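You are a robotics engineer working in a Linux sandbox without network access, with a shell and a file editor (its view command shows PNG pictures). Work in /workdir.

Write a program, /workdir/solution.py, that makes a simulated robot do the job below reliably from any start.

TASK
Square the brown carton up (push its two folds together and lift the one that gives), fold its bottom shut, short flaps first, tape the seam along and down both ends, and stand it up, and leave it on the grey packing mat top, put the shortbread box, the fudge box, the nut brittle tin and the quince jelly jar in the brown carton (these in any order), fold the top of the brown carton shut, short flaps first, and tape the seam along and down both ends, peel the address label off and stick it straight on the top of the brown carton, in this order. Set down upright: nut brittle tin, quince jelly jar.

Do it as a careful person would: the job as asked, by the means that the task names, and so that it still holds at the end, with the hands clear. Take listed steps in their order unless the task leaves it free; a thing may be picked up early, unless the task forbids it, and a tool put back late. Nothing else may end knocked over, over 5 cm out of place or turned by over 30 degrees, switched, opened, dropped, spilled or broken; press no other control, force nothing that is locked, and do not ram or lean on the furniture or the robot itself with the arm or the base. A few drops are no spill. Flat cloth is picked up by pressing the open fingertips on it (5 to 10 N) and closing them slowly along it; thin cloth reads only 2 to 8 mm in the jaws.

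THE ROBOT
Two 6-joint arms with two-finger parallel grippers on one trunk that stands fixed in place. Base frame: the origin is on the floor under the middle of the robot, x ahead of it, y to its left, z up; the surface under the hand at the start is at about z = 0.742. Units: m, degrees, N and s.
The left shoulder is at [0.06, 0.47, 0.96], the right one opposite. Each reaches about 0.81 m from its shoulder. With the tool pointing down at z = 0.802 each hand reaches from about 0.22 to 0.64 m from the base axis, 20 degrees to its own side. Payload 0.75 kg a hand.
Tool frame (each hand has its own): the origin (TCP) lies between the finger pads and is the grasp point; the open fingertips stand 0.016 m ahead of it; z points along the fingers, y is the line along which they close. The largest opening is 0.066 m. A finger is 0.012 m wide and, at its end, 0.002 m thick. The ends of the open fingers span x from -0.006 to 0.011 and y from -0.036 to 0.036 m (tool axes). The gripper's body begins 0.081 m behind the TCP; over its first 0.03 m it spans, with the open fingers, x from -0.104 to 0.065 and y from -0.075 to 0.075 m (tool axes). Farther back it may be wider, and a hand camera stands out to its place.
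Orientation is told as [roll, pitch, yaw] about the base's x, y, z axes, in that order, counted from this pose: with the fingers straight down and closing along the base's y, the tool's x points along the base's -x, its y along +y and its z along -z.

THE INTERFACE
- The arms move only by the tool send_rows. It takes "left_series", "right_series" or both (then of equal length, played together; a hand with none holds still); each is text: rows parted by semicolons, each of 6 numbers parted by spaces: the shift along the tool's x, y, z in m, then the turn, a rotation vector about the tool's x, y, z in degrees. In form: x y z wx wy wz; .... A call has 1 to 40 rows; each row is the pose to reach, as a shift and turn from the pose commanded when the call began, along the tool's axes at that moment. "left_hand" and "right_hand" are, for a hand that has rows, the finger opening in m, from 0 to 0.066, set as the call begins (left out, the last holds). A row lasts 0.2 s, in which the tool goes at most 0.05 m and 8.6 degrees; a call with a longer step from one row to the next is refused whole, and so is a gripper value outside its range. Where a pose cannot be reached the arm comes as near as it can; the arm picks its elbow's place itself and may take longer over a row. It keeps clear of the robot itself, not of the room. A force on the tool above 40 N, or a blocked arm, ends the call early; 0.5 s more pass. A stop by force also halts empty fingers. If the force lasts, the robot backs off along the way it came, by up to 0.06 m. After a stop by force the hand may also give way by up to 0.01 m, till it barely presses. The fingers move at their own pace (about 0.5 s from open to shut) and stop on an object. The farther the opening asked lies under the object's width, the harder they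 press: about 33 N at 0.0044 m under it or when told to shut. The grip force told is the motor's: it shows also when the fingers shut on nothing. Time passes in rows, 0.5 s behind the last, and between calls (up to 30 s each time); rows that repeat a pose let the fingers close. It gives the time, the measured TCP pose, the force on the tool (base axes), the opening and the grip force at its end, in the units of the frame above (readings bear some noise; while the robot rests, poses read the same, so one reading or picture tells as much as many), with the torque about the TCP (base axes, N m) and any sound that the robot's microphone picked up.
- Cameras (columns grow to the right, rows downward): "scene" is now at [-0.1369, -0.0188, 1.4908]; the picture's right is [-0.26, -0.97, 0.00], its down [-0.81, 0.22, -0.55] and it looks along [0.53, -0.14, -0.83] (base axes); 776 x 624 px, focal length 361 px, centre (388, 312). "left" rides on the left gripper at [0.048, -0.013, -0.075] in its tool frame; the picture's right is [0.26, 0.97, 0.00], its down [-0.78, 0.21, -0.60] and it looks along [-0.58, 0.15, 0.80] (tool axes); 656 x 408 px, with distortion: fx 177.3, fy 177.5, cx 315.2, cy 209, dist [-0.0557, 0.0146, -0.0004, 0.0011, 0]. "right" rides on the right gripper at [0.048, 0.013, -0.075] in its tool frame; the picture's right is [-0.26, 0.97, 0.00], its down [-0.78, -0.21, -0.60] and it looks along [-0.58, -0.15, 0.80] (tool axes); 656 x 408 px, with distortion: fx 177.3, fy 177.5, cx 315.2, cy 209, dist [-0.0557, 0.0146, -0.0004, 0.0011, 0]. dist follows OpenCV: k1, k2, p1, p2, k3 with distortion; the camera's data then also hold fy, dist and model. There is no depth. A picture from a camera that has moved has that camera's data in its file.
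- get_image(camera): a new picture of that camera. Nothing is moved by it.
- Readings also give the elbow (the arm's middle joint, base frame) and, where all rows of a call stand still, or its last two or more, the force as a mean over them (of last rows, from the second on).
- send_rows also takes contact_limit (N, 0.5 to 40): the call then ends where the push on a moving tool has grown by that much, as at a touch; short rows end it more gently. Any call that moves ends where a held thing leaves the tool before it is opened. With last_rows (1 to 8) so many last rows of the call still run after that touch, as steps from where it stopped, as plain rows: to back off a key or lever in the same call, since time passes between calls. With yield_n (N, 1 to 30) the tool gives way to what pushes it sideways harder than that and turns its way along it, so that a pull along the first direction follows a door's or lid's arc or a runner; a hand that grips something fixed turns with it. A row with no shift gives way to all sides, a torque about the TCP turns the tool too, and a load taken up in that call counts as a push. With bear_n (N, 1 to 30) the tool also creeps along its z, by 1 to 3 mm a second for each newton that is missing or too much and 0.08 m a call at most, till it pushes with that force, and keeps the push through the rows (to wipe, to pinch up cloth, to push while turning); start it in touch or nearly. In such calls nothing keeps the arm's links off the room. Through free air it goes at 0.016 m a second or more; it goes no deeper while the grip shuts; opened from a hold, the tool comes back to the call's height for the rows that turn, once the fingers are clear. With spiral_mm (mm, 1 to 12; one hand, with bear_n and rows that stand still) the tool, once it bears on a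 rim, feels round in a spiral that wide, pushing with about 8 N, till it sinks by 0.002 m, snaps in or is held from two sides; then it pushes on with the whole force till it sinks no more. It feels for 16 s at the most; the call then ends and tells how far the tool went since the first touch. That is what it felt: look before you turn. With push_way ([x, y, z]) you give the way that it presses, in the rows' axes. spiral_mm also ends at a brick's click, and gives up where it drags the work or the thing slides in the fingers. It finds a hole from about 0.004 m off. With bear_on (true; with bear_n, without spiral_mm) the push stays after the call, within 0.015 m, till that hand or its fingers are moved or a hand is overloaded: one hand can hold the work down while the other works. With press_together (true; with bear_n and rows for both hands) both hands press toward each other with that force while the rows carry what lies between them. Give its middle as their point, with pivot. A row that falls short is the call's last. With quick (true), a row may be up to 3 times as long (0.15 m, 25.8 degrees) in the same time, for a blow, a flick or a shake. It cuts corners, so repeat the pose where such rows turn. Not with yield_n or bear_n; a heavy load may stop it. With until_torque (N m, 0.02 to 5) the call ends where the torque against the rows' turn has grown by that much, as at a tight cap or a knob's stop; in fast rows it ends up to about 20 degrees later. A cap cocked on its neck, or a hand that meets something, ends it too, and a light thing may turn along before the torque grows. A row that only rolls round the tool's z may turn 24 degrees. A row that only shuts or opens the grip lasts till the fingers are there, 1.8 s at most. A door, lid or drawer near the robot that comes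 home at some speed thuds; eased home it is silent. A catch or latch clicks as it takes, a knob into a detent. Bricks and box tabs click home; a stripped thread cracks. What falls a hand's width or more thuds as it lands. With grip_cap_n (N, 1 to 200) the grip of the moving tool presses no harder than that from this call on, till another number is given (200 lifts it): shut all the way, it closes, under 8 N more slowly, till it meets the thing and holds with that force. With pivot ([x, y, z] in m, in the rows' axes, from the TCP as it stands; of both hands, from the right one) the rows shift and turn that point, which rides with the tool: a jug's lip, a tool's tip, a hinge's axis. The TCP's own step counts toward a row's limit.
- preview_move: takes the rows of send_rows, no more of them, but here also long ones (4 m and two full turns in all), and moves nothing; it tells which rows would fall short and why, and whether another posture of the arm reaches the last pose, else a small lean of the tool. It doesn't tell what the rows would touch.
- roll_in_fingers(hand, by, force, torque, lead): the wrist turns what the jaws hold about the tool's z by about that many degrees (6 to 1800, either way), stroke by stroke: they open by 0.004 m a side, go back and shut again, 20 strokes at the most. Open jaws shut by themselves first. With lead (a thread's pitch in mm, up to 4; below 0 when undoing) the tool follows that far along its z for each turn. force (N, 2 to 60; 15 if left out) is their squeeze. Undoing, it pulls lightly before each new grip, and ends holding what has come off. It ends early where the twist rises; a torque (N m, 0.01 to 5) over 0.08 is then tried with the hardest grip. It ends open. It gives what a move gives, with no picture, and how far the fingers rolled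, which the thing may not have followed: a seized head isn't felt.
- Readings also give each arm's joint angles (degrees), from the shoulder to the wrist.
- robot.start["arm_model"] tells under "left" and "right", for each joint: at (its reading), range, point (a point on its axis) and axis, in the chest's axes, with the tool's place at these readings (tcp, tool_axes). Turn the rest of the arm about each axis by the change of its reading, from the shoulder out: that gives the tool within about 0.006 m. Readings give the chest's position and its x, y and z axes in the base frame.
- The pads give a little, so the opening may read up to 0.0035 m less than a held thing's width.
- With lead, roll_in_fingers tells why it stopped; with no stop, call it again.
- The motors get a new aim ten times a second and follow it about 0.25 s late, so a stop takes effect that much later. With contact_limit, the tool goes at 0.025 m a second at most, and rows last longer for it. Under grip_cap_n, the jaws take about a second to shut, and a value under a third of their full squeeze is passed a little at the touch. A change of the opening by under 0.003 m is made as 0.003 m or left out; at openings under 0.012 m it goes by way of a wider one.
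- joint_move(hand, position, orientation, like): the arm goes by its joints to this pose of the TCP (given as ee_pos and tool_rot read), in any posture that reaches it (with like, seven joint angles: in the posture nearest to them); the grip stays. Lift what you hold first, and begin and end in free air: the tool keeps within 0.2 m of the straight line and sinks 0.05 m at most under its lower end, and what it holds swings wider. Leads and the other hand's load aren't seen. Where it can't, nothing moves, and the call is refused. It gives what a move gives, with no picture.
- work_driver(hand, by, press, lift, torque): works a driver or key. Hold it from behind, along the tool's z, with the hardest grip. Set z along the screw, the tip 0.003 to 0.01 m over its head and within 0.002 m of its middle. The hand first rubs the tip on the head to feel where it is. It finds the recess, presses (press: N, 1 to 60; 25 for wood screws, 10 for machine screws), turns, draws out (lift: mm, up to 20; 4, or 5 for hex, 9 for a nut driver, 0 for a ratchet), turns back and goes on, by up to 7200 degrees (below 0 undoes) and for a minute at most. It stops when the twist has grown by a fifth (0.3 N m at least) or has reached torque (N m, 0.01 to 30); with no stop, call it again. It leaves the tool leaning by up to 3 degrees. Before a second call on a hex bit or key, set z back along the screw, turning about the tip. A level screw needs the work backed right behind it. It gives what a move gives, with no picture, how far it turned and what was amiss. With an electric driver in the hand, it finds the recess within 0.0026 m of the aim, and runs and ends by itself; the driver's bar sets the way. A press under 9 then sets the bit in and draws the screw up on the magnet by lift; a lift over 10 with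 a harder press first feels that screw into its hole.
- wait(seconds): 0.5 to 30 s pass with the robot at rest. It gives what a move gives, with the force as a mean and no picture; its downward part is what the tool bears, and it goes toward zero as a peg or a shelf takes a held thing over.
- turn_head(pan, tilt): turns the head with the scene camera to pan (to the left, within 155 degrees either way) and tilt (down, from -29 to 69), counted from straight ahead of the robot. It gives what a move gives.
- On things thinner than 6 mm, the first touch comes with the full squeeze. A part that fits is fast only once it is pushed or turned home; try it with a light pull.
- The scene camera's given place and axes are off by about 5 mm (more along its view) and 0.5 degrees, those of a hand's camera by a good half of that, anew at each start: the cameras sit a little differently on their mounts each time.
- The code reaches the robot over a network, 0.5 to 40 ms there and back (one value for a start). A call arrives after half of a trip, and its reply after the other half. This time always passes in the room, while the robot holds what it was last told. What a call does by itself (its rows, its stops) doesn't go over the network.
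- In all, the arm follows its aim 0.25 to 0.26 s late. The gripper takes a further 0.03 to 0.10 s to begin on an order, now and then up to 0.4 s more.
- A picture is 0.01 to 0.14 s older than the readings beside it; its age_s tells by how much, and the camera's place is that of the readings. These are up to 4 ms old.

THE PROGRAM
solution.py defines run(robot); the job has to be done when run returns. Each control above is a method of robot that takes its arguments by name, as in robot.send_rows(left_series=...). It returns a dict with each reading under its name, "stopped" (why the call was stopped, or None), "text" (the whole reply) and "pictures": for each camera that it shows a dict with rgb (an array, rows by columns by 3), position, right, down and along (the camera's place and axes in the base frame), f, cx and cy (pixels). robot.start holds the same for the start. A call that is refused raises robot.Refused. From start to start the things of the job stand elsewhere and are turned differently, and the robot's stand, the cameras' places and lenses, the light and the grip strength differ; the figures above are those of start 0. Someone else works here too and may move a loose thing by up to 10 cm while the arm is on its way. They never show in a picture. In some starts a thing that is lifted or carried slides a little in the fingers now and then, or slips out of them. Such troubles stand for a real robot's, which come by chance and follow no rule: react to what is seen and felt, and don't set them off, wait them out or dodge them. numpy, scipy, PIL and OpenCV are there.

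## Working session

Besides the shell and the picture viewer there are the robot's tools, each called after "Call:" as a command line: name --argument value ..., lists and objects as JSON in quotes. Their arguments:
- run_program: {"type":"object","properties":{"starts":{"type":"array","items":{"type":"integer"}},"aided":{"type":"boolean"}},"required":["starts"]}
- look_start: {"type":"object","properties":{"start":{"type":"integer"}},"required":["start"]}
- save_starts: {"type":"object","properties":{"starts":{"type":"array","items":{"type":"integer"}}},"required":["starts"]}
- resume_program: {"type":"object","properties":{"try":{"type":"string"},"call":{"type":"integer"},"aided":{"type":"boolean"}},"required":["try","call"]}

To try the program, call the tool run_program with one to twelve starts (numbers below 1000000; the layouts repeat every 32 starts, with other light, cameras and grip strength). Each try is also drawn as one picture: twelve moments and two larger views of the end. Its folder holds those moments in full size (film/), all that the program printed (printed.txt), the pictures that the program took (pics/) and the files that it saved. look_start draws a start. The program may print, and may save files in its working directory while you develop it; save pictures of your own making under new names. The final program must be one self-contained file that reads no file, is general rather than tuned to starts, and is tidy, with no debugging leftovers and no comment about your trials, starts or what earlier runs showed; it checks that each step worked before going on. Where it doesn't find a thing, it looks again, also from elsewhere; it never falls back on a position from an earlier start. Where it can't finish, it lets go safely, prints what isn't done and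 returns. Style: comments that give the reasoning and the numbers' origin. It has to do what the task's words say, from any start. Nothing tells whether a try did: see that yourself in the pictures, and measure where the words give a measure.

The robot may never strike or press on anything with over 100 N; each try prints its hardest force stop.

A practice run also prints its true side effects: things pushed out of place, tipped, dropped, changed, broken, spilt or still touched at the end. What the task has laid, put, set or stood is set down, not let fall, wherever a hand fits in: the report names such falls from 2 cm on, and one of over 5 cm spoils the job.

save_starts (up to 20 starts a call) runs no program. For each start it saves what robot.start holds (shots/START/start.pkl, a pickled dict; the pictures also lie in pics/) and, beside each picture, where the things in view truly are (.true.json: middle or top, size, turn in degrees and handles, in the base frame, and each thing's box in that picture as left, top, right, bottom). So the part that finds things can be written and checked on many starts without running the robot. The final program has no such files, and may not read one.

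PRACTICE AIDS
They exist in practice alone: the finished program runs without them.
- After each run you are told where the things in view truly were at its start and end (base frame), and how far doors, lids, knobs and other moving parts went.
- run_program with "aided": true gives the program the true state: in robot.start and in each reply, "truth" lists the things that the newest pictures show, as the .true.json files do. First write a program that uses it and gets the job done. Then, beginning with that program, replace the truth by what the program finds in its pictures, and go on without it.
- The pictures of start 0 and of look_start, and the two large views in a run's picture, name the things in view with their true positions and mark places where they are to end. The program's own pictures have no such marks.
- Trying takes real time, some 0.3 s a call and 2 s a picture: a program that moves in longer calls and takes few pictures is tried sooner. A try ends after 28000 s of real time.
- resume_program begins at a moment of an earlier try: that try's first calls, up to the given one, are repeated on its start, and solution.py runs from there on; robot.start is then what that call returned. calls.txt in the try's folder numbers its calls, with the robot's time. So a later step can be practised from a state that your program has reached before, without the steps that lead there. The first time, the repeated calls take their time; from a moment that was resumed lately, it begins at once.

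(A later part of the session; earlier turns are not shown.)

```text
truly, parts that move: brown carton front bottom flap turns from 90 (shut) to 0 (open) degrees: 0 at the start, -5.5 to 90.8 on the way, 90 at the end; brown carton back bottom flap turns from 90 (shut) to 0 (open) degrees: 0 at the start, -11.4 to 90.9 on the way, 90 at the end; brown carton left bottom flap turns from 90 (shut) to 0 (open) degrees: 0 at the start, 0 to 172 on the way, 89.7 at the end; brown carton back wall turns from 90 (shut) to 0 (open) degrees: 178 at the start, 45 to 178 on the way, 90.9 at the end; brown carton left wall turns from 90 (shut) to 0 (open) degrees: 2 at the start, 2 to 135 on the way, 89.1 at the end; brown carton front top flap turns from 90 (shut) to 0 (open) degrees: 0 at the start, -98.5 to 90.3 on the way, 90.2 at the end; brown carton left top flap turns from 90 (shut) to 0 (open) degrees: 0 at the start, -98.1 to 136.3 on the way, 89.9 at the end; brown carton back top flap turns from 90 (shut) to 0 (open) degrees: 0 at the start, -104 to 90.3 on the way, 90.2 at the end
Could not pack the goods: the shortbread box is not where it was.
Could not stick the label on: the left arm finds no way to [0.28 0.4  1.08].
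Could not stick the label on: the left arm finds no way to [0.28 0.4  1.08].
Could not stick the label on: the left arm finds no way to [0.28 0.4  1.08].
While backing off: the left hand cannot reach [0.333 0.264 1.314] [  63.    1.   50.  125. -114.  -52.].
Could not stick the label on: the left arm finds no way to [0.28 0.4  1.08].

start 15: the program ran to its end; ended at 325 s after 246 calls; force stops 2, the hardest at 52 N; side effects: parcel back is still touched; picture: runs/079_start15/film.png
truly, at the start (base frame, m): brown carton middle [0.433, -0.204, 0.743], turned -57.0 degrees; grey packing mat top top [0.46, -0.26, 0.741], turned -90.0 degrees; shortbread box middle [0.363, 0.082, 0.76], turned -4.0 degrees; brown carton inside top [0.396, -0.228, 0.82], turned -57.0 degrees; fudge box middle [0.309, -0.008, 0.758], turned 87.0 degrees; nut brittle tin middle [0.419, 0.001, 0.771], turned -136.0 degrees; quince jelly jar middle [0.478, 0.104, 0.769], turned -84.0 degrees; address label middle [0.562, 0.033, 0.815], turned -94.0 degrees; brown carton front bottom flap middle [0.359, -0.252, 0.743], turned to 0.0 degrees (shut 90.0, open 0.0); brown carton left bottom flap middle [0.343, -0.22, 0.75], turned to 0.0 degrees (shut 90.0, open 0.0); brown carton left wall middle [0.414, -0.174, 0.75], turned to 2.0 degrees (shut 90.0, open 0.0); brown carton back bottom flap middle [0.44, -0.378, 0.752], turned to 0.0 degrees (shut 90.0, open 0.0); brown carton back wall middle [0.515, -0.329, 0.752], turned to 178.0 degrees (shut 90.0, open 0.0); brown carton left top flap middle [0.486, -0.128, 0.75], turned to 0.0 degrees (shut 90.0, open 0.0); brown carton front top flap middle [0.508, -0.155, 0.743], turned to 0.0 degrees (shut 90.0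, open 0.0); brown carton back top flap middle [0.589, -0.281, 0.752], turned to 0.0 degrees (shut 90.0, open 0.0)
truly, at the end (base frame, m): brown carton middle [0.539, -0.189, 0.743], turned -116.0 degrees; grey packing mat top top [0.46, -0.26, 0.741], turned -90.0 degrees; shortbread box middle [0.363, 0.082, 0.76], turned -4.0 degrees; brown carton inside top [0.499, -0.17, 0.82], turned -116.0 degrees; fudge box middle [0.309, -0.008, 0.758], turned 87.0 degrees; nut brittle tin middle [0.419, 0.001, 0.771], turned -136.0 degrees; quince jelly jar middle [0.478, 0.104, 0.769], turned -84.0 degrees; address label middle [0.562, 0.034, 0.815], turned -94.0 degrees; brown carton back wall middle [0.531, -0.207, 0.896], turned to 97.6 degrees (shut 90.0, open 0.0); brown carton back top flap middle [0.61, -0.246, 0.895], turned to 0.0 degrees (shut 90.0, open 0.0); brown carton back bottom flap middle [0.451, -0.168, 0.897], turned to -1.2 degrees (shut 90.0, open 0.0); brown carton right wall middle [0.485, -0.299, 0.819], turned to 82.4 degrees (shut 90.0, open 0.0); brown carton left wall middle [0.584, -0.098, 0.82], turned to 82.4 degrees (shut 90.0, open 0.0); brown carton right top flap middle [0.562, -0.336, 0.819], turned to 0.2 degrees (shut 90.0, open 0.0); brown carton right bottom flap middle [0.409, -0.261, 0.819], turned to 0.0 degrees (shut 90.0, open 0.0); brown carton left bottom flap middle [0.506, -0.064, 0.82], turned to 5.9 degrees (shut 90.0, open 0.0)
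truly, parts that move: brown carton front bottom flap turns from 90 (shut) to 0 (open) degrees: 0 at the start, -3.5 to 0.2 on the way, -0 at the end; brown carton left bottom flap turns from 90 (shut) to 0 (open) degrees: 0 at the start, -0.7 to 16.9 on the way, 5.9 at the end; brown carton left wall turns from 90 (shut) to 0 (open) degrees: 2 at the start, 2 to 123.3 on the way, 82.4 at the end; brown carton back bottom flap turns from 90 (shut) to 0 (open) degrees: 0 at the start, -7.7 to 0 on the way, -1.2 at the end; brown carton back wall turns from 90 (shut) to 0 (open) degrees: 178 at the start, 56.7 to 178 on the way, 97.6 at the end; brown carton left top flap turns from 90 (shut) to 0 (open) degrees: 0 at the start, 0 to 0 on the way, 0 at the end; brown carton front top flap turns from 90 (shut) to 0 (open) degrees: 0 at the start, -0.1 to 1.5 on the way, 1.3 at the end; brown carton back top flap turns from 90 (shut) to 0 (open) degrees: 0 at the start, 0 to 0 on the way, 0 at the end
Could not square the carton up: the carton does not stay square.
Could not square the carton up: stopped in row 3 (left hand): the force on the tool passed its limit at 40 N (the readings are from after the stop); the commanded pose is now the measured one.
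Could not square the carton up: the left hand cannot reach [ 0.43  -0.147  0.758] [ 65.  94.  11. -36.  38. -37.].
Could not square the carton up: stopped in row 4 (right hand): the force on the tool passed its limit at 52 N (the readings are from after the stop); the commanded pose is now the measured one.

start 16: the program ran to its end; ended at 1154 s after 758 calls; force stops 0; side effects: none; picture: runs/079_start16/film.png
truly, at the start (base frame, m): grey packing mat top top [0.51, -0.16, 0.741], turned -90.0 degrees; shortbread box middle [0.382, 0.192, 0.76], turned -84.0 degrees; brown carton inside top [0.404, -0.125, 0.82], turned -90.0 degrees; fudge box middle [0.392, 0.074, 0.759], turned 177.0 degrees; nut brittle tin middle [0.562, 0.076, 0.771], turned -173.0 degrees; quince jelly jar middle [0.522, 0.167, 0.769], turned -105.0 degrees; address label middle [0.666, 0.173, 0.815], turned -98.0 degrees; brown carton left bottom flap middle [0.364, -0.09, 0.75], turned to 0.0 degrees (shut 90.0, open 0.0); brown carton front bottom flap middle [0.36, -0.125, 0.743], turned to 0.0 degrees (shut 90.0, open 0.0); brown carton left wall middle [0.449, -0.09, 0.75], turned to 2.0 degrees (shut 90.0, open 0.0); brown carton back bottom flap middle [0.36, -0.275, 0.752], turned to 0.0 degrees (shut 90.0, open 0.0); brown carton back wall middle [0.449, -0.275, 0.752], turned to 178.0 degrees (shut 90.0, open 0.0); brown carton left top flap middle [0.534, -0.09, 0.75], turned to 0.0 degrees (shut 90.0, open 0.0); brown carton front top flap middle [0.537, -0.125, 0.743], turned to 0.0 degrees (shut 90.0, open 0.0); brown carton back top flap middle [0.537, -0.275, 0.752], turned to 0.0 degrees (shut 90.0, open 0.0)
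truly, at the end (base frame, m): brown carton middle [0.388, -0.108, 0.794], turned 88.0 degrees; shortbread box middle [0.475, -0.042, 0.769], turned 178.0 degrees; fudge box middle [0.467, -0.17, 0.767], turned -1.0 degrees; nut brittle tin middle [0.454, -0.108, 0.776], turned -37.0 degrees; quince jelly jar middle [0.511, -0.109, 0.774], turned 152.0 degrees; address label middle [0.666, 0.173, 0.815], turned -98.0 degrees; red tape gun middle [0.517, -0.489, 0.769], turned 20.0 degrees; yellow dot key middle [0.371, -0.755, 0.749], turned 0.0 degrees; brown carton left top flap middle [0.462, -0.182, 0.848], turned to 78.7 degrees (shut 90.0, open 0.0); brown carton left wall middle [0.462, -0.22, 0.794], turned to 87.9 degrees (shut 90.0, open 0.0); blue dot key middle [0.43, -0.755, 0.749], turned 0.0 degrees; brown carton front top flap middle [0.363, -0.108, 0.873], turned to -41.3 degrees (shut 90.0, open 0.0); pink dot key middle [0.475, -0.755, 0.749], turned 0.0 degrees
truly, parts that move: brown carton left bottom flap turns from 90 (shut) to 0 (open) degrees: 0 at the start, 0 to 172 on the way, 89.9 at the end; brown carton front bottom flap turns from 90 (shut) to 0 (open) degrees: 0 at the start, -2.4 to 91 on the way, 90.3 at the end; brown carton left wall turns from 90 (shut) to 0 (open) degrees: 2 at the start, 2 to 135 on the way, 87.9 at the end; brown carton back bottom flap turns from 90 (shut) to 0 (open) degrees: 0 at the start, -12.2 to 91 on the way, 90.1 at the end; brown carton back wall turns from 90 (shut) to 0 (open) degrees: 178 at the start, 45 to 178 on the way, 92.1 at the end; brown carton left top flap turns from 90 (shut) to 0 (open) degrees: 0 at the start, -107.7 to 136.3 on the way, 78.7 at the end; brown carton front top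 flap turns from 90 (shut) to 0 (open) degrees: 0 at the start, -99.5 to 4.7 on the way, -41.3 at the end; brown carton back top flap turns from 90 (shut) to 0 (open) degrees: 0 at the start, -106.6 to 2.9 on the way, -56.5 at the end
Could not shut and tape the bottom: the tape gun has caught on the carton.
Could not shut and tape the bottom: the tape gun has caught on the carton.
Could not shut and tape the top: the right hand has no way to fold a long flap.
Could not shut and tape the top: the right hand has no way to fold a long flap.
Could not shut and tape the top: the right hand has no way to fold a long flap.
Could not shut and tape the top: the right hand has no way to fold a long flap.

start 19: the program ran to its end; ended at 1613 s after 1135 calls; force stops 0; side effects: parcel label is still touched; picture: runs/079_start19/film.png
truly, at the start (base frame, m): grey packing mat top top [0.46, -0.16, 0.741], turned -90.0 degrees; shortbread box middle [0.349, 0.22, 0.76], turned 33.0 degrees; brown carton inside top [0.393, -0.146, 0.82], turned -61.0 degrees; fudge box middle [0.383, 0.103, 0.758], turned 106.0 degrees; nut brittle tin middle [0.503, 0.116, 0.771], turned 51.0 degrees; quince jelly jar middle [0.523, 0.213, 0.769], turned -24.0 degrees; address label middle [0.66, 0.147, 0.815], turned -116.0 degrees; brown carton left bottom flap middle [0.341, -0.134, 0.75], turned to 0.0 degrees (shut 90.0, open 0.0); brown carton front bottom flap middle [0.354, -0.167, 0.743], turned to 0.0 degrees (shut 90.0, open 0.0); brown carton left wall middle [0.415, -0.093, 0.75], turned to 2.0 degrees (shut 90.0, open 0.0); brown carton left top flap middle [0.489, -0.052, 0.75], turned to 0.0 degrees (shut 90.0, open 0.0); brown carton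 back bottom flap middle [0.427, -0.298, 0.752], turned to 0.0 degrees (shut 90.0, open 0.0); brown carton front top flap middle [0.51, -0.081, 0.743], turned to 0.0 degrees (shut 90.0, open 0.0); brown carton back wall middle [0.505, -0.255, 0.752], turned to 178.0 degrees (shut 90.0, open 0.0)
truly, at the end (base frame, m): brown carton middle [0.431, -0.203, 0.794], turned 155.0 degrees; address label middle [0.391, 0.439, 1.448], turned 78.0 degrees; red tape gun middle [0.501, -0.467, 0.769], turned 22.0 degrees; yellow dot key middle [0.321, -0.755, 0.749], turned 0.0 degrees; blue dot key middle [0.38, -0.755, 0.749], turned 0.0 degrees; brown carton front top flap middle [0.447, -0.168, 0.844], turned to 90.2 degrees (shut 90.0, open 0.0); pink dot key middle [0.425, -0.755, 0.749], turned 0.0 degrees
truly, parts that move: brown carton left bottom flap turns from 90 (shut) to 0 (open) degrees: 0 at the start, 0 to 172 on the way, 89.7 at the end; brown carton front bottom flap turns from 90 (shut) to 0 (open) degrees: 0 at the start, -3.9 to 90.5 on the way, 90 at the end; brown carton left wall turns from 90 (shut) to 0 (open) degrees: 2 at the start, 2 to 134.7 on the way, 87.4 at the end; brown carton left top flap turns from 90 (shut) to 0 (open) degrees: 0 at the start, -106.2 to 136.3 on the way, 90 at the end; brown carton back bottom flap turns from 90 (shut) to 0 (open) degrees: 0 at the start, -9.2 to 90.6 on the way, 90 at the end; brown carton front top flap turns from 90 (shut) to 0 (open) degrees: 0 at the start, -98.6 to 90.3 on the way, 90.2 at the end; brown carton back wall turns from 90 (shut) to 0 (open) degrees: 178 at the start, 45.3 to 178 on the way, 92.6 at the end; brown carton back top flap turns from 90 (shut) to 0 (open) degrees: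 0 at the start, -109 to 90.3 on the way, 90.3 at the end
Could not shut and tape the bottom: the strip of tape has a gap.
Could not shut and tape the top: the strip of tape has a gap.
Could not shut and tape the top: the strip of tape has a gap.
The tape may be short in places.
Could not stick the label on: the left arm finds no way to [ 0.439 -0.077  0.953].
Could not stick the label on: the left arm finds no way to [ 0.436 -0.075  0.953].
Could not stick the label on: the left arm finds no way to [ 0.436 -0.075  0.953].
Could not stick the label on: the left arm finds no way to [ 0.436 -0.075  0.953].

start 21: the program ran to its end; ended at 356 s after 221 calls; force stops 0; side effects: parcel front bottom is still touched; picture: runs/079_start21/film.png
truly, at the start (base frame, m): brown carton middle [0.397, -0.175, 0.743], turned -84.0 degrees; grey packing mat top top [0.46, -0.21, 0.741], turned -90.0 degrees; shortbread box middle [0.355, 0.154, 0.76], turned -49.0 degrees; brown carton inside top [0.352, -0.18, 0.82], turned -84.0 degrees; fudge box middle [0.321, 0.043, 0.758], turned 24.0 degrees; nut brittle tin middle [0.506, 0.062, 0.771], turned 17.0 degrees; quince jelly jar middle [0.464, 0.151, 0.769], turned 172.0 degrees; address label middle [0.635, 0.091, 0.815], turned -122.0 degrees; brown carton left bottom flap middle [0.308, -0.149, 0.75], turned to 0.0 degrees (shut 90.0, open 0.0); brown carton front bottom flap middle [0.308, -0.184, 0.743], turned to 0.0 degrees (shut 90.0, open 0.0); brown carton left wall middle [0.393, -0.14, 0.75], turned to 2.0 degrees (shut 90.0, open 0.0); brown carton back bottom flap middle [0.323, -0.333, 0.752], turned to 0.0 degrees (shut 90.0, open 0.0); brown carton left top flap middle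 [0.477, -0.132, 0.75], turned to 0.0 degrees (shut 90.0, open 0.0); brown carton back wall middle [0.412, -0.324, 0.752], turned to 178.0 degrees (shut 90.0, open 0.0); brown carton front top flap middle [0.485, -0.166, 0.743], turned to 0.0 degrees (shut 90.0, open 0.0); brown carton back top flap middle [0.5, -0.315, 0.752], turned to 0.0 degrees (shut 90.0, open 0.0)
truly, at the end (base frame, m): brown carton middle [0.281, 0.443, 0.955], turned -9.0 degrees; grey packing mat top top [0.46, -0.21, 0.741], turned -90.0 degrees; shortbread box middle [0.355, 0.154, 0.76], turned -49.0 degrees; brown carton inside top [0.291, 0.498, 1.023], turned -9.0 degrees; fudge box middle [0.321, 0.043, 0.758], turned 24.0 degrees; nut brittle tin middle [0.507, 0.072, 0.771], turned 20.0 degrees; quince jelly jar middle [0.464, 0.151, 0.769], turned 172.0 degrees; address label middle [0.635, 0.092, 0.815], turned -122.0 degrees; brown carton front bottom flap middle [0.276, 0.41, 1.037], turned to -3.6 degrees (shut 90.0, open 0.0); brown carton left bottom flap middle [0.207, 0.493, 1.06], turned to 0.5 degrees (shut 90.0, open 0.0); brown carton back bottom flap middle [0.355, 0.533, 1.087], turned to 1.0 degrees (shut 90.0, open 0.0); brown carton right bottom flap middle [0.427, 0.455, 1.057], turned to -0.5 degrees (shut 90.0, open 0.0); brown carton left wall middle [0.21, 0.523, 0.981], turned to 67.6 degrees (shut 90.0, open 0.0); brown carton back wall middle [0.36, 0.565, 1.004], turned to 112.4 degrees (shut 90.0, open 0.0); brown carton right wall middle [0.43, 0.485, 0.978], turned to 67.6 degrees (shut 90.0, open 0.0); brown carton front top flap middle [0.285, 0.473, 0.871], turned to -1.6 degrees (shut 90.0, open 0.0)
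truly, parts that move: brown carton left bottom flap turns from 90 (shut) to 0 (open) degrees: 0 at the start, 0 to 0.5 on the way, 0.5 at the end; brown carton front bottom flap turns from 90 (shut) to 0 (open) degrees: 0 at the start, -3.6 to 1.4 on the way, -3.6 at the end; brown carton left wall turns from 90 (shut) to 0 (open) degrees: 2 at the start, 2 to 119 on the way, 67.6 at the end; brown carton back bottom flap turns from 90 (shut) to 0 (open) degrees: 0 at the start, 0 to 7.2 on the way, 1 at the end; brown carton left top flap turns from 90 (shut) to 0 (open) degrees: 0 at the start, 0 to 10.8 on the way, 10.7 at the end; brown carton back wall turns from 90 (shut) to 0 (open) degrees: 178 at the start, 61 to 178 on the way, 112.4 at the end; brown carton front top flap turns from 90 (shut) to 0 (open) degrees: 0 at the start, -1.7 to 0 on the way, -1.6 at the end; brown carton back top flap turns from 90 (shut) to 0 (open) degrees: 0 at the start, -10.3 to 0 on the way, -1.2 at the end
Could not square the carton up: stopped in row 1 (right hand): the arm was blocked; the commanded pose is now the measured one.
Could not square the carton up: the right hand has no way to drag the carton.
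Could not square the carton up: the carton is not where it was.
Could not square the carton up: the carton does not stay square.

start 26: the program ran to its end; ended at 563 s after 371 calls; force stops 0; side effects: parcel left is still touched; picture: runs/079_start26/film.png
truly, at the start (base frame, m): grey packing mat top top [0.46, -0.11, 0.741], turned -90.0 degrees; shortbread box middle [0.315, 0.218, 0.76], turned 80.0 degrees; brown carton inside top [0.415, -0.035, 0.82], turned -90.0 degrees; fudge box middle [0.446, 0.148, 0.758], turned -69.0 degrees; nut brittle tin middle [0.624, 0.066, 0.772], turned 6.0 degrees; quince jelly jar middle [0.51, 0.304, 0.769], turned 175.0 degrees; address label middle [0.58, 0.2, 0.815], turned -90.0 degrees; brown carton back bottom flap middle [0.371, -0.185, 0.752], turned to 0.0 degrees (shut 90.0, open 0.0); brown carton front bottom flap middle [0.371, -0.035, 0.743], turned to 0.0 degrees (shut 90.0, open 0.0); brown carton back wall middle [0.46, -0.185, 0.752], turned to 178.0 degrees (shut 90.0, open 0.0); brown carton left bottom flap middle [0.375, 0.0, 0.75], turned to 0.0 degrees (shut 90.0, open 0.0); brown carton left wall middle [0.46, 0.0, 0.75], turned to 2.0 degrees (shut 90.0, open 0.0); brown carton back top flap middle [0.549, -0.185, 0.752], turned to 0.0 degrees (shut 90.0, open 0.0); brown carton front top flap middle [0.549, -0.035, 0.743], turned to 0.0 degrees (shut 90.0, open 0.0); brown carton left top flap middle [0.545, 0.0, 0.75], turned to 0.0 degrees (shut 90.0, open 0.0); red tape gun middle [0.479, -0.413, 0.769], turned 5.0 degrees
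truly, at the end (base frame, m): brown carton middle [0.273, -0.03, 0.868], turned -27.0 degrees; grey packing mat top top [0.46, -0.11, 0.741], turned -90.0 degrees; shortbread box middle [0.315, 0.218, 0.76], turned 80.0 degrees; brown carton inside top [0.308, 0.039, 0.912], turned -27.0 degrees; fudge box middle [0.447, 0.151, 0.758], turned -69.0 degrees; nut brittle tin middle [0.399, 0.288, 0.771], turned 14.0 degrees; quince jelly jar middle [0.51, 0.304, 0.769], turned 175.0 degrees; address label middle [0.58, 0.2, 0.815], turned -90.0 degrees; brown carton back bottom flap middle [0.331, 0.07, 0.919], turned to 89.9 degrees (shut 90.0, open 0.0); brown carton left bottom flap middle [0.244, 0.07, 0.905], turned to 103.8 degrees (shut 90.0, open 0.0); yellow dot key middle [0.321, -0.705, 0.749], turned 0.0 degrees; brown carton left wall middle [0.212, 0.089, 0.867], turned to 87.4 degrees (shut 90.0, open 0.0); blue dot key middle [0.38, -0.705, 0.749], turned 0.0 degrees; red tape gun middle [0.492, -0.424, 0.769], turned 30.0 degrees; pink dot key middle [0.425, -0.705, 0.749], turned 0.0 degrees; red dot key middle [0.487, -0.705, 0.749], turned 0.0 degrees
truly, parts that move: brown carton back bottom flap turns from 90 (shut) to 0 (open) degrees: 0 at the start, -11.8 to 90.7 on the way, 89.9 at the end; brown carton front bottom flap turns from 90 (shut) to 0 (open) degrees: 0 at the start, -2.7 to 90.7 on the way, 90.4 at the end; brown carton back wall turns from 90 (shut) to 0 (open) degrees: 178 at the start, 45 to 178 on the way, 92.6 at the end; brown carton left bottom flap turns from 90 (shut) to 0 (open) degrees: 0 at the start, 0 to 172 on the way, 103.8 at the end; brown carton left wall turns from 90 (shut) to 0 (open) degrees: 2 at the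 start, 2 to 135 on the way, 87.4 at the end; brown carton back top flap turns from 90 (shut) to 0 (open) degrees: 0 at the start, 0 to 1.8 on the way, 1.8 at the end; brown carton front top flap turns from 90 (shut) to 0 (open) degrees: 0 at the start, -3 to 2 on the way, -1.4 at the end; brown carton left top flap turns from 90 (shut) to 0 (open) degrees: 0 at the start, 0 to 0 on the way, -0 at the end
Could not make room: the nut brittle tin is not where it was.
Could not make room: the nut brittle tin is not where it was.
Could not shut and tape the bottom: the tape gun has caught on the carton.
Could not shut and tape the bottom: the carton is not to be made out.
Could not shut and tape the bottom: the carton is not to be made out.
Could not shut and tape the bottom: the carton is not to be made out.

start 30: the program ran to its end; ended at 298 s after 204 calls; force stops 0; side effects: none; picture: runs/079_start30/film.png
truly, at the start (base frame, m): grey packing mat top top [0.46, -0.26, 0.741], turned -90.0 degrees; shortbread box middle [0.375, 0.1, 0.76], turned -2.0 degrees; brown carton inside top [0.415, -0.185, 0.82], turned -90.0 degrees; fudge box middle [0.335, -0.006, 0.758], turned -140.0 degrees; nut brittle tin middle [0.447, 0.0, 0.771], turned 158.0 degrees; quince jelly jar middle [0.484, 0.122, 0.769], turned -124.0 degrees; address label middle [0.58, 0.05, 0.815], turned -90.0 degrees; brown carton front bottom flap middle [0.371, -0.185, 0.743], turned to 0.0 degrees (shut 90.0, open 0.0); brown carton left bottom flap middle [0.375, -0.15, 0.75], turned to 0.0 degrees (shut 90.0, open 0.0); brown carton back bottom flap middle [0.371, -0.335, 0.752], turned to 0.0 degrees (shut 90.0, open 0.0); brown carton left wall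 middle [0.46, -0.15, 0.75], turned to 2.0 degrees (shut 90.0, open 0.0); brown carton back wall middle [0.46, -0.335, 0.752], turned to 178.0 degrees (shut 90.0, open 0.0); brown carton left top flap middle [0.545, -0.15, 0.75], turned to 0.0 degrees (shut 90.0, open 0.0); brown carton front top flap middle [0.549, -0.185, 0.743], turned to 0.0 degrees (shut 90.0, open 0.0); brown carton back top flap middle [0.549, -0.335, 0.752], turned to 0.0 degrees (shut 90.0, open 0.0); red tape gun middle [0.479, -0.563, 0.769], turned 5.0 degrees
truly, at the end (base frame, m): grey packing mat top top [0.46, -0.26, 0.741], turned -90.0 degrees; shortbread box middle [0.375, 0.1, 0.76], turned -2.0 degrees; brown carton inside top [0.447, -0.165, 0.82], turned -101.0 degrees; fudge box middle [0.335, -0.006, 0.758], turned -140.0 degrees; nut brittle tin middle [0.447, 0.0, 0.771], turned 158.0 degrees; quince jelly jar middle [0.484, 0.122, 0.769], turned -124.0 degrees; address label middle [0.58, 0.05, 0.815], turned -90.0 degrees; brown carton back bottom flap middle [0.375, -0.304, 0.752], turned to 0.0 degrees (shut 90.0, open 0.0); red tape gun middle [0.479, -0.563, 0.769], turned 5.0 degrees; brown carton back wall middle [0.462, -0.32, 0.752], turned to 178.0 degrees (shut 90.0, open 0.0); brown carton back top flap middle [0.55, -0.337, 0.752], turned to 0.0 degrees (shut 90.0, open 0.0)
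truly, parts that move: brown carton front bottom flap turns from 90 (shut) to 0 (open) degrees: 0 at the start, 0 to 0.1 on the way, 0.1 at the end; brown carton left bottom flap turns from 90 (shut) to 0 (open) degrees: 0 at the start, 0 to 0 on the way, 0 at the end; brown carton back bottom flap turns from 90 (shut) to 0 (open) degrees: 0 at the start, 0 to 0 on the way, 0 at the end; brown carton left wall turns from 90 (shut) to 0 (open) degrees: 2 at the start, 2 to 2 on the way, 2 at the end; brown carton back wall turns from 90 (shut) to 0 (open) degrees: 178 at the start, 178 to 178 on the way, 178 at the end; brown carton left top flap turns from 90 (shut) to 0 (open) degrees: 0 at the start, 0 to 0 on the way, 0 at the end; brown carton front top flap turns from 90 (shut) to 0 (open) degrees: 0 at the start, 0 to 0.1 on the way, 0.1 at the end; brown carton back top flap turns from 90 (shut) to 0 (open) degrees: 0 at the start, 0 to 0 on the way, 0 at the end
Could not square the carton up: the carton does not stay square.
Could not square the carton up: the carton does not stay square.
Could not square the carton up: the carton does not stay square.
Could not square the carton up: the carton does not stay square.
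```

```bash
cd /workdir
for s in 5 8 21; do echo == $s; grep -E 'th[0-9]|held|back|under|ledge|STUCK|STOP|PLACE|pin ' runs/079_start$s/log.txt | sed -e 's/f\[[^]]*\]//' | head -24 | cut -c1-135; done
```

```text
== 5
PLACE room 7 nr 49 c[480 -190 748] yaw-102 zt90 sk2 
PLACE room 11 nr 0 c[481 -191 748] yaw-100 zt90 sk2 
l pin_the_ledge room 11 [-10, 45] [74 46 68 -51 47 -7] 
1.0 1.1 -1.5 -0.2 0.8 0.8 -1.2 0.4 -0.2 mat 0.7393 ledge 0.0029
#92 pin c[488 -193 748] yaw-105 zt90 sk2  | l e[-4 -2 3] F[-6 11 19] w0
#102 under 0.7387 c[489 -193 751] yaw-105 zt90 sk5  | l e[-3 -3 3] F[-3 3 15] w0 r e[6 -4 3] F[-3 -3 1] w60
#103 th10 c[489 -192 758] yaw-105 zt90 sk10  | l e[-3 -3 3] F[-2 4 16] w0 r e[5 -4 0] F[1 -3 -5] w60
#104 th20 c[490 -189 772] yaw-105 zt91 sk20  | l e[-3 -3 3] F[-3 4 16] w0 r e[4 -4 1] F[-1 -1 -5] w60
#105 th40 c[493 -176 796] yaw-105 zt91 sk40  | l e[-3 -3 3] F[-2 5 16] w0 r e[3 -3 3] F[-2 -1 -4] w60
#107 th90 c[509 -120 820] yaw-105 zt90 sk90  | l e[-3 -3 3] F[-2 2 14] w0 r e[4 -3 2] F[-5 -3 3] w60
#111 th127 c[520 -77 805] yaw-105 zt90 sk127  | l e[-2 -3 3] F[-1 1 16] w0 r e[3 -5 2] F[-11 -9 8] w60
#112 held c[521 -77 806] yaw-105 zt91 sk129  | l e[-1 -3 3] F[-0 -0 13] w0 r e[4 -3 2] F[-8 -6 4] w60
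#113 back c[507 -132 819] yaw-105 zt90 sk83  | l e[-1 -3 3] F[1 1 14] w0 r e[0 1 1] F[2 0 2] w60
PLACE room 10 nr 0 c[511 -128 818] yaw-106 zt90 sk76 
l pin_the_ledge room 10 [0, 45] [71 46 68 -51 49 -5] 
0.0 -0.2 -0.1 0.2 -0.6 -0.5 0.2 1.0 -0.7 mat 0.7393 ledge 0.0028
#140 pin c[507 -133 819] yaw-105 zt90 sk82  | l e[-3 -0 3] F[-6 9 18] w0
#150 under 0.7388 c[508 -134 819] yaw-105 zt90 sk82  | l e[-2 -1 3] F[-4 6 17] w0 r e[4 0 2] F[-3 -0 0] w60
#151 th10 c[508 -134 819] yaw-105 zt90 sk82  | l e[-2 -1 3] F[-4 7 17] w0 r e[4 1 3] F[2 1 -4] w60
#152 th20 c[508 -134 819] yaw-105 zt90 sk82  | l e[-2 -1 3] F[-3 5 17] w0 r e[3 1 3] F[-1 -0 -4] w60
#153 th40 c[508 -134 819] yaw-105 zt90 sk82  | l e[-2 -1 3] F[-4 5 16] w0 r e[4 -0 5] F[-1 1 -2] w60
#155 back c[508 -134 819] yaw-106 zt90 sk82  | l e[-2 -2 3] F[-3 4 17] w0 r e[0 -0 0] F[1 -0 3] w60
PLACE room 10 nr 0 c[512 -131 818] yaw-106 zt90 sk76 
l pin_the_ledge room 10 [0, 45] [71 47 67 -50 49 -6] 
== 8
STOP 67 stopped in row 7 (right hand): the force on the tool changed by as much as was asked; the commanded pose now l
PLACE room 7 nr 49 c[480 -190 747] yaw-102 zt90 sk2 
PLACE room 9 nr 0 c[489 -194 747] yaw-100 zt90 sk2 
l pin_the_ledge room 9 [-10, 45] [73 48 65 -49 49 -8] 
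-1.5 -0.7 -0.6 -0.1 0.1 -0.3 -0.4 -0.2 0.0 mat 0.7404 ledge 0.003
#99 pin c[497 -192 748] yaw-103 zt90 sk2  | l e[-4 -1 3] F[-4 9 18] w0
#108 under 0.7410 c[499 -192 749] yaw-103 zt90 sk3  | l e[-3 -2 3] F[-1 4 15] w0 r e[5 -8 1] F[-3 -4 -1] w60
#109 th10 c[499 -191 758] yaw-103 zt90 sk10  | l e[-3 -2 3] F[-2 7 16] w0 r e[3 -2 0] F[1 0 -6] w60
#110 th20 c[499 -188 773] yaw-103 zt92 sk19  | l e[-3 -2 3] F[-3 7 16] w0 r e[2 -2 0] F[-1 -1 -6] w60
#111 th40 c[503 -175 793] yaw-103 zt90 sk39  | l e[-2 -2 3] F[-2 4 15] w0 r e[4 -4 0] F[-1 -1 -6] w60
#113 th90 c[516 -120 820] yaw-103 zt90 sk89  | l e[-2 -2 3] F[-2 3 14] w0 r e[4 -5 2] F[-3 -2 3] w60
#116 th125 c[525 -78 807] yaw-103 zt90 sk124  | l e[-2 -2 3] F[-0 2 14] w0 r e[4 -5 3] F[-11 -8 8] w59
#117 held c[526 -77 808] yaw-103 zt91 sk126  | l e[-1 -2 3] F[-0 0 14] w0 r e[3 -3 2] F[-7 -6 5] w59
#118 back c[513 -135 819] yaw-103 zt90 sk78  | l e[-1 -2 3] F[-2 1 14] w0 r e[-1 1 1] F[1 1 3] w60
PLACE room 7 nr 0 c[508 -139 818] yaw-104 zt90 sk78 
l pin_the_ledge room 7 [-10, 45] [71 45 70 -50 42 -11] 
0.0 -0.1 -0.7 0.2 -0.1 -0.1 -0.9 0.4 -0.3 mat 0.7404 ledge 0.0029
#145 pin c[515 -138 818] yaw-103 zt90 sk78  | l e[-1 -0 3] F[-4 7 17] w0
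#154 under 0.7410 c[515 -139 818] yaw-103 zt90 sk78  | l e[-1 -1 3] F[-2 4 15] w0 r e[4 -1 3] F[-2 -1 0] w60
#155 th10 c[515 -139 818] yaw-103 zt90 sk78  | l e[-1 -1 3] F[-3 7 16] w0 r e[3 0 2] F[0 -0 -4] w60
#156 th20 c[515 -139 818] yaw-103 zt90 sk78  | l e[-1 -1 3] F[-3 6 15] w0 r e[3 1 2] F[-1 1 -4] w60
#157 th40 c[515 -139 818] yaw-103 zt90 sk78  | l e[-1 -1 3] F[-3 6 16] w0 r e[2 -1 2] F[-1 1 -4] w60
#159 back c[515 -139 818] yaw-103 zt90 sk78  | l e[-1 -1 3] F[-3 5 15] w0 r e[1 -0 0] F[2 -0 1] w60
PLACE room 10 nr 0 c[512 -144 818] yaw-104 zt90 sk78 
== 21
PLACE room 4 nr 39 c[480 -190 745] yaw-110 zt90 sk0 
PLACE room 7 nr 0 c[482 -191 746] yaw-110 zt90 sk1 
l pin_the_ledge room 7 [0, 42] [71 44 70 -46 46 -11] 
-0.2 -1.1 -0.1 0.6 0.2 -0.3 -0.3 -0.3 -0.1 mat 0.7395 ledge 0.0031
#89 pin c[493 -198 748] yaw-106 zt90 sk2  | l e[-4 -1 3] F[-4 6 17] w0
#97 under 0.7442 c[496 -197 751] yaw-106 zt90 sk5  | l e[-3 -1 3] F[-2 2 16] w0 r e[7 -6 3] F[-2 -2 1] w60
#98 th10 c[496 -196 760] yaw-106 zt90 sk11  | l e[-3 -2 3] F[-3 4 16] w0 r e[6 -4 3] F[3 -1 -6] w60
#99 th20 c[497 -193 772] yaw-106 zt90 sk20  | l e[-3 -2 3] F[-3 4 16] w0 r e[3 -3 1] F[-0 -1 -5] w60
#100 th40 c[501 -181 793] yaw-106 zt90 sk40  | l e[-3 -2 3] F[-3 3 17] w0 r e[3 -4 0] F[-2 -0 -5] w60
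#102 th90 c[531 -140 815] yaw-96 zt90 sk54  | l e[10 4 8] F[-3 9 18] w0 r e[32 -56 -1] F[0 -19 -2] w61
STOP 103 stopped in row 1 (right hand): the arm was blocked; the commanded pose is now the measured one
STUCK 103 square the carton up stopped in row 1 (right hand): the arm was blocked; the commanded pose is now the measured one
PLACE room 6 nr 0 c[528 -176 766] yaw-96 zt90 sk16 
l pin_the_ledge room 6 [-10, 48] [71 50 62 -53 50 -5] 
0.2 -0.7 0.1 0.9 0.3 0.2 -0.9 0.4 -0.9 mat 0.7395 ledge 0.0024
#133 pin c[528 -175 765] yaw-96 zt90 sk15  | l e[-3 -2 3] F[-6 10 17] w0
#141 under 0.7440 c[529 -175 765] yaw-96 zt90 sk15  | l e[-3 -2 3] F[-4 7 17] w0 r e[2 -0 1] F[1 0 -4] w60
#142 th10 c[529 -175 765] yaw-96 zt90 sk15  | l e[-3 -2 3] F[-3 5 16] w0 r e[2 1 3] F[0 1 -4] w60
#143 th20 c[529 -172 773] yaw-96 zt90 sk22  | l e[-3 -2 3] F[-3 5 16] w0 r e[2 1 2] F[-1 0 -3] w60
#144 th40 c[530 -159 795] yaw-96 zt90 sk41  | l e[-3 -2 3] F[-3 5 17] w0 r e[2 -2 2] F[-3 1 -1] w60
#146 th90 c[538 -102 820] yaw-94 zt90 sk88  | l e[-1 -2 3] F[-1 2 15] w0 r e[5 -5 0] F[-5 -4 3] w60
#148 th123 c[542 -66 812] yaw-95 zt91 sk117  | l e[-0 -2 3] F[0 1 14] w0 r e[9 -15 4] F[-15 -15 11] w59
#149 held c[541 -65 812] yaw-95 zt92 sk119  | l e[0 -2 3] F[1 -2 13] w0 r e[9 -12 3] F[-12 -12 8] w60
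#150 back c[538 -120 817] yaw-95 zt90 sk76  | l e[-0 -3 3] F[-0 0 13] w0 r e[1 0 0] F[0 1 2] w60
```

```bash
cd /workdir; for s in 30 11 15; do echo == $s; grep -E 'th[0-9]|held|under|ledge|STUCK|STOP|PLACE|pin |lift_the|dragged' runs/079_start$s/log.txt | sed -e 's/f\[[^]]*\]//' | grep -v 'th10\|th20' | head -17 | cut -c1-135; done; echo; grep -E 'STUCK|STOP|PLACE|pin |dragged|SEE' runs/079_start21/log.txt | tail -22 | cut -c1-150
```

```text
== 30
PLACE room 5 nr 94 c[480 -250 748] yaw-110 zt90 sk2 
#56 dragged c[477 -250 748] yaw-97 zt90 sk2  | r e[2 -1 4] F[-7 -5 15] w66
PLACE room 5 nr 94 c[480 -250 747] yaw-110 zt90 sk2 
#64 dragged c[478 -249 748] yaw-97 zt90 sk2  | r e[1 -2 5] F[2 -0 4] w66
PLACE room 5 nr 94 c[480 -250 747] yaw-110 zt90 sk2 
#72 dragged c[479 -248 748] yaw-97 zt90 sk2  | r e[2 -1 5] F[1 1 5] w66
PLACE room 5 nr 94 c[480 -250 747] yaw-110 zt90 sk2 
#80 dragged c[480 -247 748] yaw-97 zt90 sk2  | r e[2 -0 5] F[5 2 4] w66
STUCK 84 square the carton up the carton does not stay square
PLACE room 5 nr 94 c[480 -250 747] yaw-110 zt90 sk2 
#92 dragged c[481 -246 748] yaw-97 zt90 sk2  | r e[3 0 5] F[6 2 4] w66
PLACE room 5 nr 94 c[480 -250 747] yaw-110 zt90 sk2 
#100 dragged c[480 -246 748] yaw-97 zt90 sk2  | r e[3 -0 5] F[5 2 3] w66
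PLACE room 5 nr 94 c[480 -250 747] yaw-110 zt90 sk2 
#108 dragged c[481 -246 748] yaw-98 zt90 sk2  | r e[2 0 5] F[6 2 4] w66
PLACE room 5 nr 94 c[480 -250 745] yaw-110 zt90 sk0 
#118 dragged c[479 -247 748] yaw-99 zt90 sk2  | r e[4 1 7] F[5 2 5] w66
== 11
PLACE room 11 nr 12 c[480 -160 746] yaw-102 zt90 sk1 
#71 dragged c[476 -160 748] yaw-102 zt90 sk2  | r e[-1 0 6] F[-10 -8 19] w66
PLACE room 11 nr 0 c[478 -160 747] yaw-102 zt90 sk2 
r lift_the_fold room 17 [58, 62] [-1 1 146 109 41 126] 
l pin_the_ledge room 11 [0, 45] [74 43 74 -53 52 2] 
-0.4 -0.1 -0.1 -0.2 -0.3 -0.3 -0.3 -0.2 -0.2 mat 0.7409 ledge 0.0029
#94 pin c[493 -170 748] yaw-97 zt90 sk2  | l e[-4 -1 3] F[-5 10 19] w0
r lift_the_fold room 8 [58, 62] [-6 9 135 92 48 134] 
#103 under 0.7420 c[495 -169 749] yaw-97 zt90 sk3  | l e[-3 -1 3] F[-1 5 15] w0 r e[5 -8 1] F[-3 -5 -1] w60
#106 th40 c[498 -152 793] yaw-96 zt90 sk39  | l e[-3 -1 4] F[-4 4 16] w0 r e[4 -5 1] F[-2 -1 -5] w60
#108 th90 c[505 -97 820] yaw-96 zt90 sk87  | l e[-2 -1 3] F[-3 5 16] w0 r e[4 -5 2] F[-4 -4 3] w60
#110 th123 c[510 -58 811] yaw-96 zt90 sk119  | l e[-1 -1 3] F[-1 3 15] w0 r e[5 -7 4] F[-9 -10 7] w59
#111 held c[510 -57 810] yaw-96 zt90 sk120  | l e[-1 -2 3] F[-0 1 14] w0 r e[5 -6 3] F[-10 -12 7] w60
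PLACE room 12 nr 0 c[502 -118 815] yaw-97 zt90 sk70 
r lift_the_fold room 14 [58, 62] [-5 8 137 96 45 132] 
l pin_the_ledge room 12 [-10, 45] [73 45 70 -51 49 -4] 
0.0 0.8 -0.2 -0.2 -0.8 0.0 0.1 -0.2 -0.3 mat 0.7409 ledge 0.003
== 15
PLACE room 3 nr 100 c[500 -250 745] yaw-110 zt90 sk0 
#68 dragged c[504 -240 748] yaw-87 zt90 sk2  | r e[6 3 8] F[-4 -4 15] w66
PLACE room 3 nr 100 c[500 -250 746] yaw-110 zt90 sk1 
#76 dragged c[506 -244 748] yaw-97 zt90 sk2  | r e[3 2 7] F[6 2 4] w66
PLACE room 3 nr 100 c[500 -250 746] yaw-110 zt90 sk1 
#84 dragged c[507 -245 748] yaw-100 zt90 sk2  | r e[4 2 7] F[5 3 7] w66
PLACE room 3 nr 100 c[500 -250 746] yaw-110 zt90 sk1 
#92 dragged c[505 -246 748] yaw-102 zt90 sk2  | r e[4 2 7] F[6 3 6] w66
STUCK 96 square the carton up the carton does not stay square
PLACE room 3 nr 100 c[500 -250 746] yaw-110 zt90 sk1 
#105 dragged c[506 -245 748] yaw-104 zt90 sk2  | r e[4 3 7] F[5 3 7] w66
PLACE room 3 nr 100 c[500 -250 746] yaw-110 zt90 sk1 
r lift_the_fold room 17 [58, 62] [-19 4 142 93 48 130] 
l pin_the_ledge room -0 [-10, 48] [72 56 51 -48 47 -17] <- q2 at 4/5
0.6 -0.3 -0.5 -0.3 -0.2 -0.5 0.6 3.6 16.3 mat 0.7394 ledge 0.0224
#128 pin c[507 -249 748] yaw-109 zt90 sk2  | l e[-5 -7 23] F[0 1 1] w0
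-5.4 -5.7 -5.2 -5.1 -1.7 -1.7 -0.5 6.7 27.0 mat 0.7394 ledge 0.038

#163 SEE c[681 -97 809] yaw177 zt90 sk59 f[0 0 0 0 0 0 0 0] shown 0.19 err[358 -600 -170 6 -53] f[2 -1 1 0]
PLACE room 10 nr 18 c[500 -160 809] yaw-110 zt90 sk59 f[0 0 0 0 0 0 0 0]
#166 SEE c[681 -97 809] yaw177 zt90 sk59 f[0 0 0 0 0 0 0 0] shown 0.21 err[359 -600 -170 6 -53] f[2 -1 1 0]
#171 dragged c[322 503 979] yaw170 zt159 sk112 f[-2 1 -1 0 -4 1 1 -1] | r e[-5 -3 -7] F[7 3 -4] w66
#174 SEE c[681 -97 809] yaw177 zt90 sk59 f[0 0 0 0 0 0 0 0] shown 0.19 err[359 -600 -170 6 -53] f[2 -1 1 0]
PLACE room 10 nr 18 c[500 -160 809] yaw-110 zt90 sk59 f[0 0 0 0 0 0 0 0]
#177 SEE c[680 -167 808] yaw177 zt90 sk56 f[0 0 0 0 0 0 0 0] shown 0.26 err[357 -671 -172 6 -56] f[2 -1 1 0]
STUCK 177 square the carton up the carton is not where it was
#183 SEE c[681 -97 809] yaw177 zt90 sk59 f[0 0 0 0 0 0 0 0] shown 0.19 err[359 -600 -170 6 -53] f[2 -1 1 0]
PLACE room 10 nr 18 c[500 -160 809] yaw-110 zt90 sk59 f[0 0 0 0 0 0 0 0]
#188 dragged c[322 504 979] yaw170 zt159 sk112 f[-2 1 -1 0 -4 1 1 -1] | r e[-2 -4 -8] F[3 2 -3] w66
#191 SEE c[681 -97 809] yaw177 zt90 sk59 f[0 0 0 0 0 0 0 0] shown 0.19 err[359 -600 -170 6 -53] f[2 -1 1 0]
PLACE room 10 nr 18 c[500 -160 809] yaw-110 zt90 sk59 f[0 0 0 0 0 0 0 0]
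#196 dragged c[321 504 979] yaw170 zt159 sk112 f[-2 1 -1 0 -4 1 1 -1] | r e[-4 -5 -9] F[7 4 -3] w66
#199 SEE c[682 -97 809] yaw177 zt90 sk59 f[0 0 0 0 0 0 0 0] shown 0.19 err[360 -601 -170 5 -53] f[2 -1 1 0]
PLACE room 10 nr 18 c[500 -160 809] yaw-110 zt90 sk59 f[0 0 0 0 0 0 0 0]
#206 dragged c[321 504 979] yaw170 zt159 sk112 f[-2 1 -1 0 -4 1 1 -0] | r e[-6 -4 -7] F[7 3 -4] w66
#209 SEE c[681 -97 809] yaw177 zt90 sk59 f[0 0 0 0 0 0 0 0] shown 0.19 err[360 -601 -170 5 -53] f[2 -1 1 0]
PLACE room 10 nr 18 c[500 -160 809] yaw-110 zt90 sk59 f[0 0 0 0 0 0 0 0]
#216 dragged c[320 504 979] yaw170 zt159 sk112 f[-2 1 -1 0 -4 1 1 -0] | r e[-3 -4 3] F[4 2 -2] w66
#219 SEE c[681 -97 809] yaw177 zt90 sk59 f[0 0 0 0 0 0 0 0] shown 0.19 err[360 -601 -170 5 -53] f[2 -1 1 0]
STUCK 220 square the carton up the carton does not stay square
```

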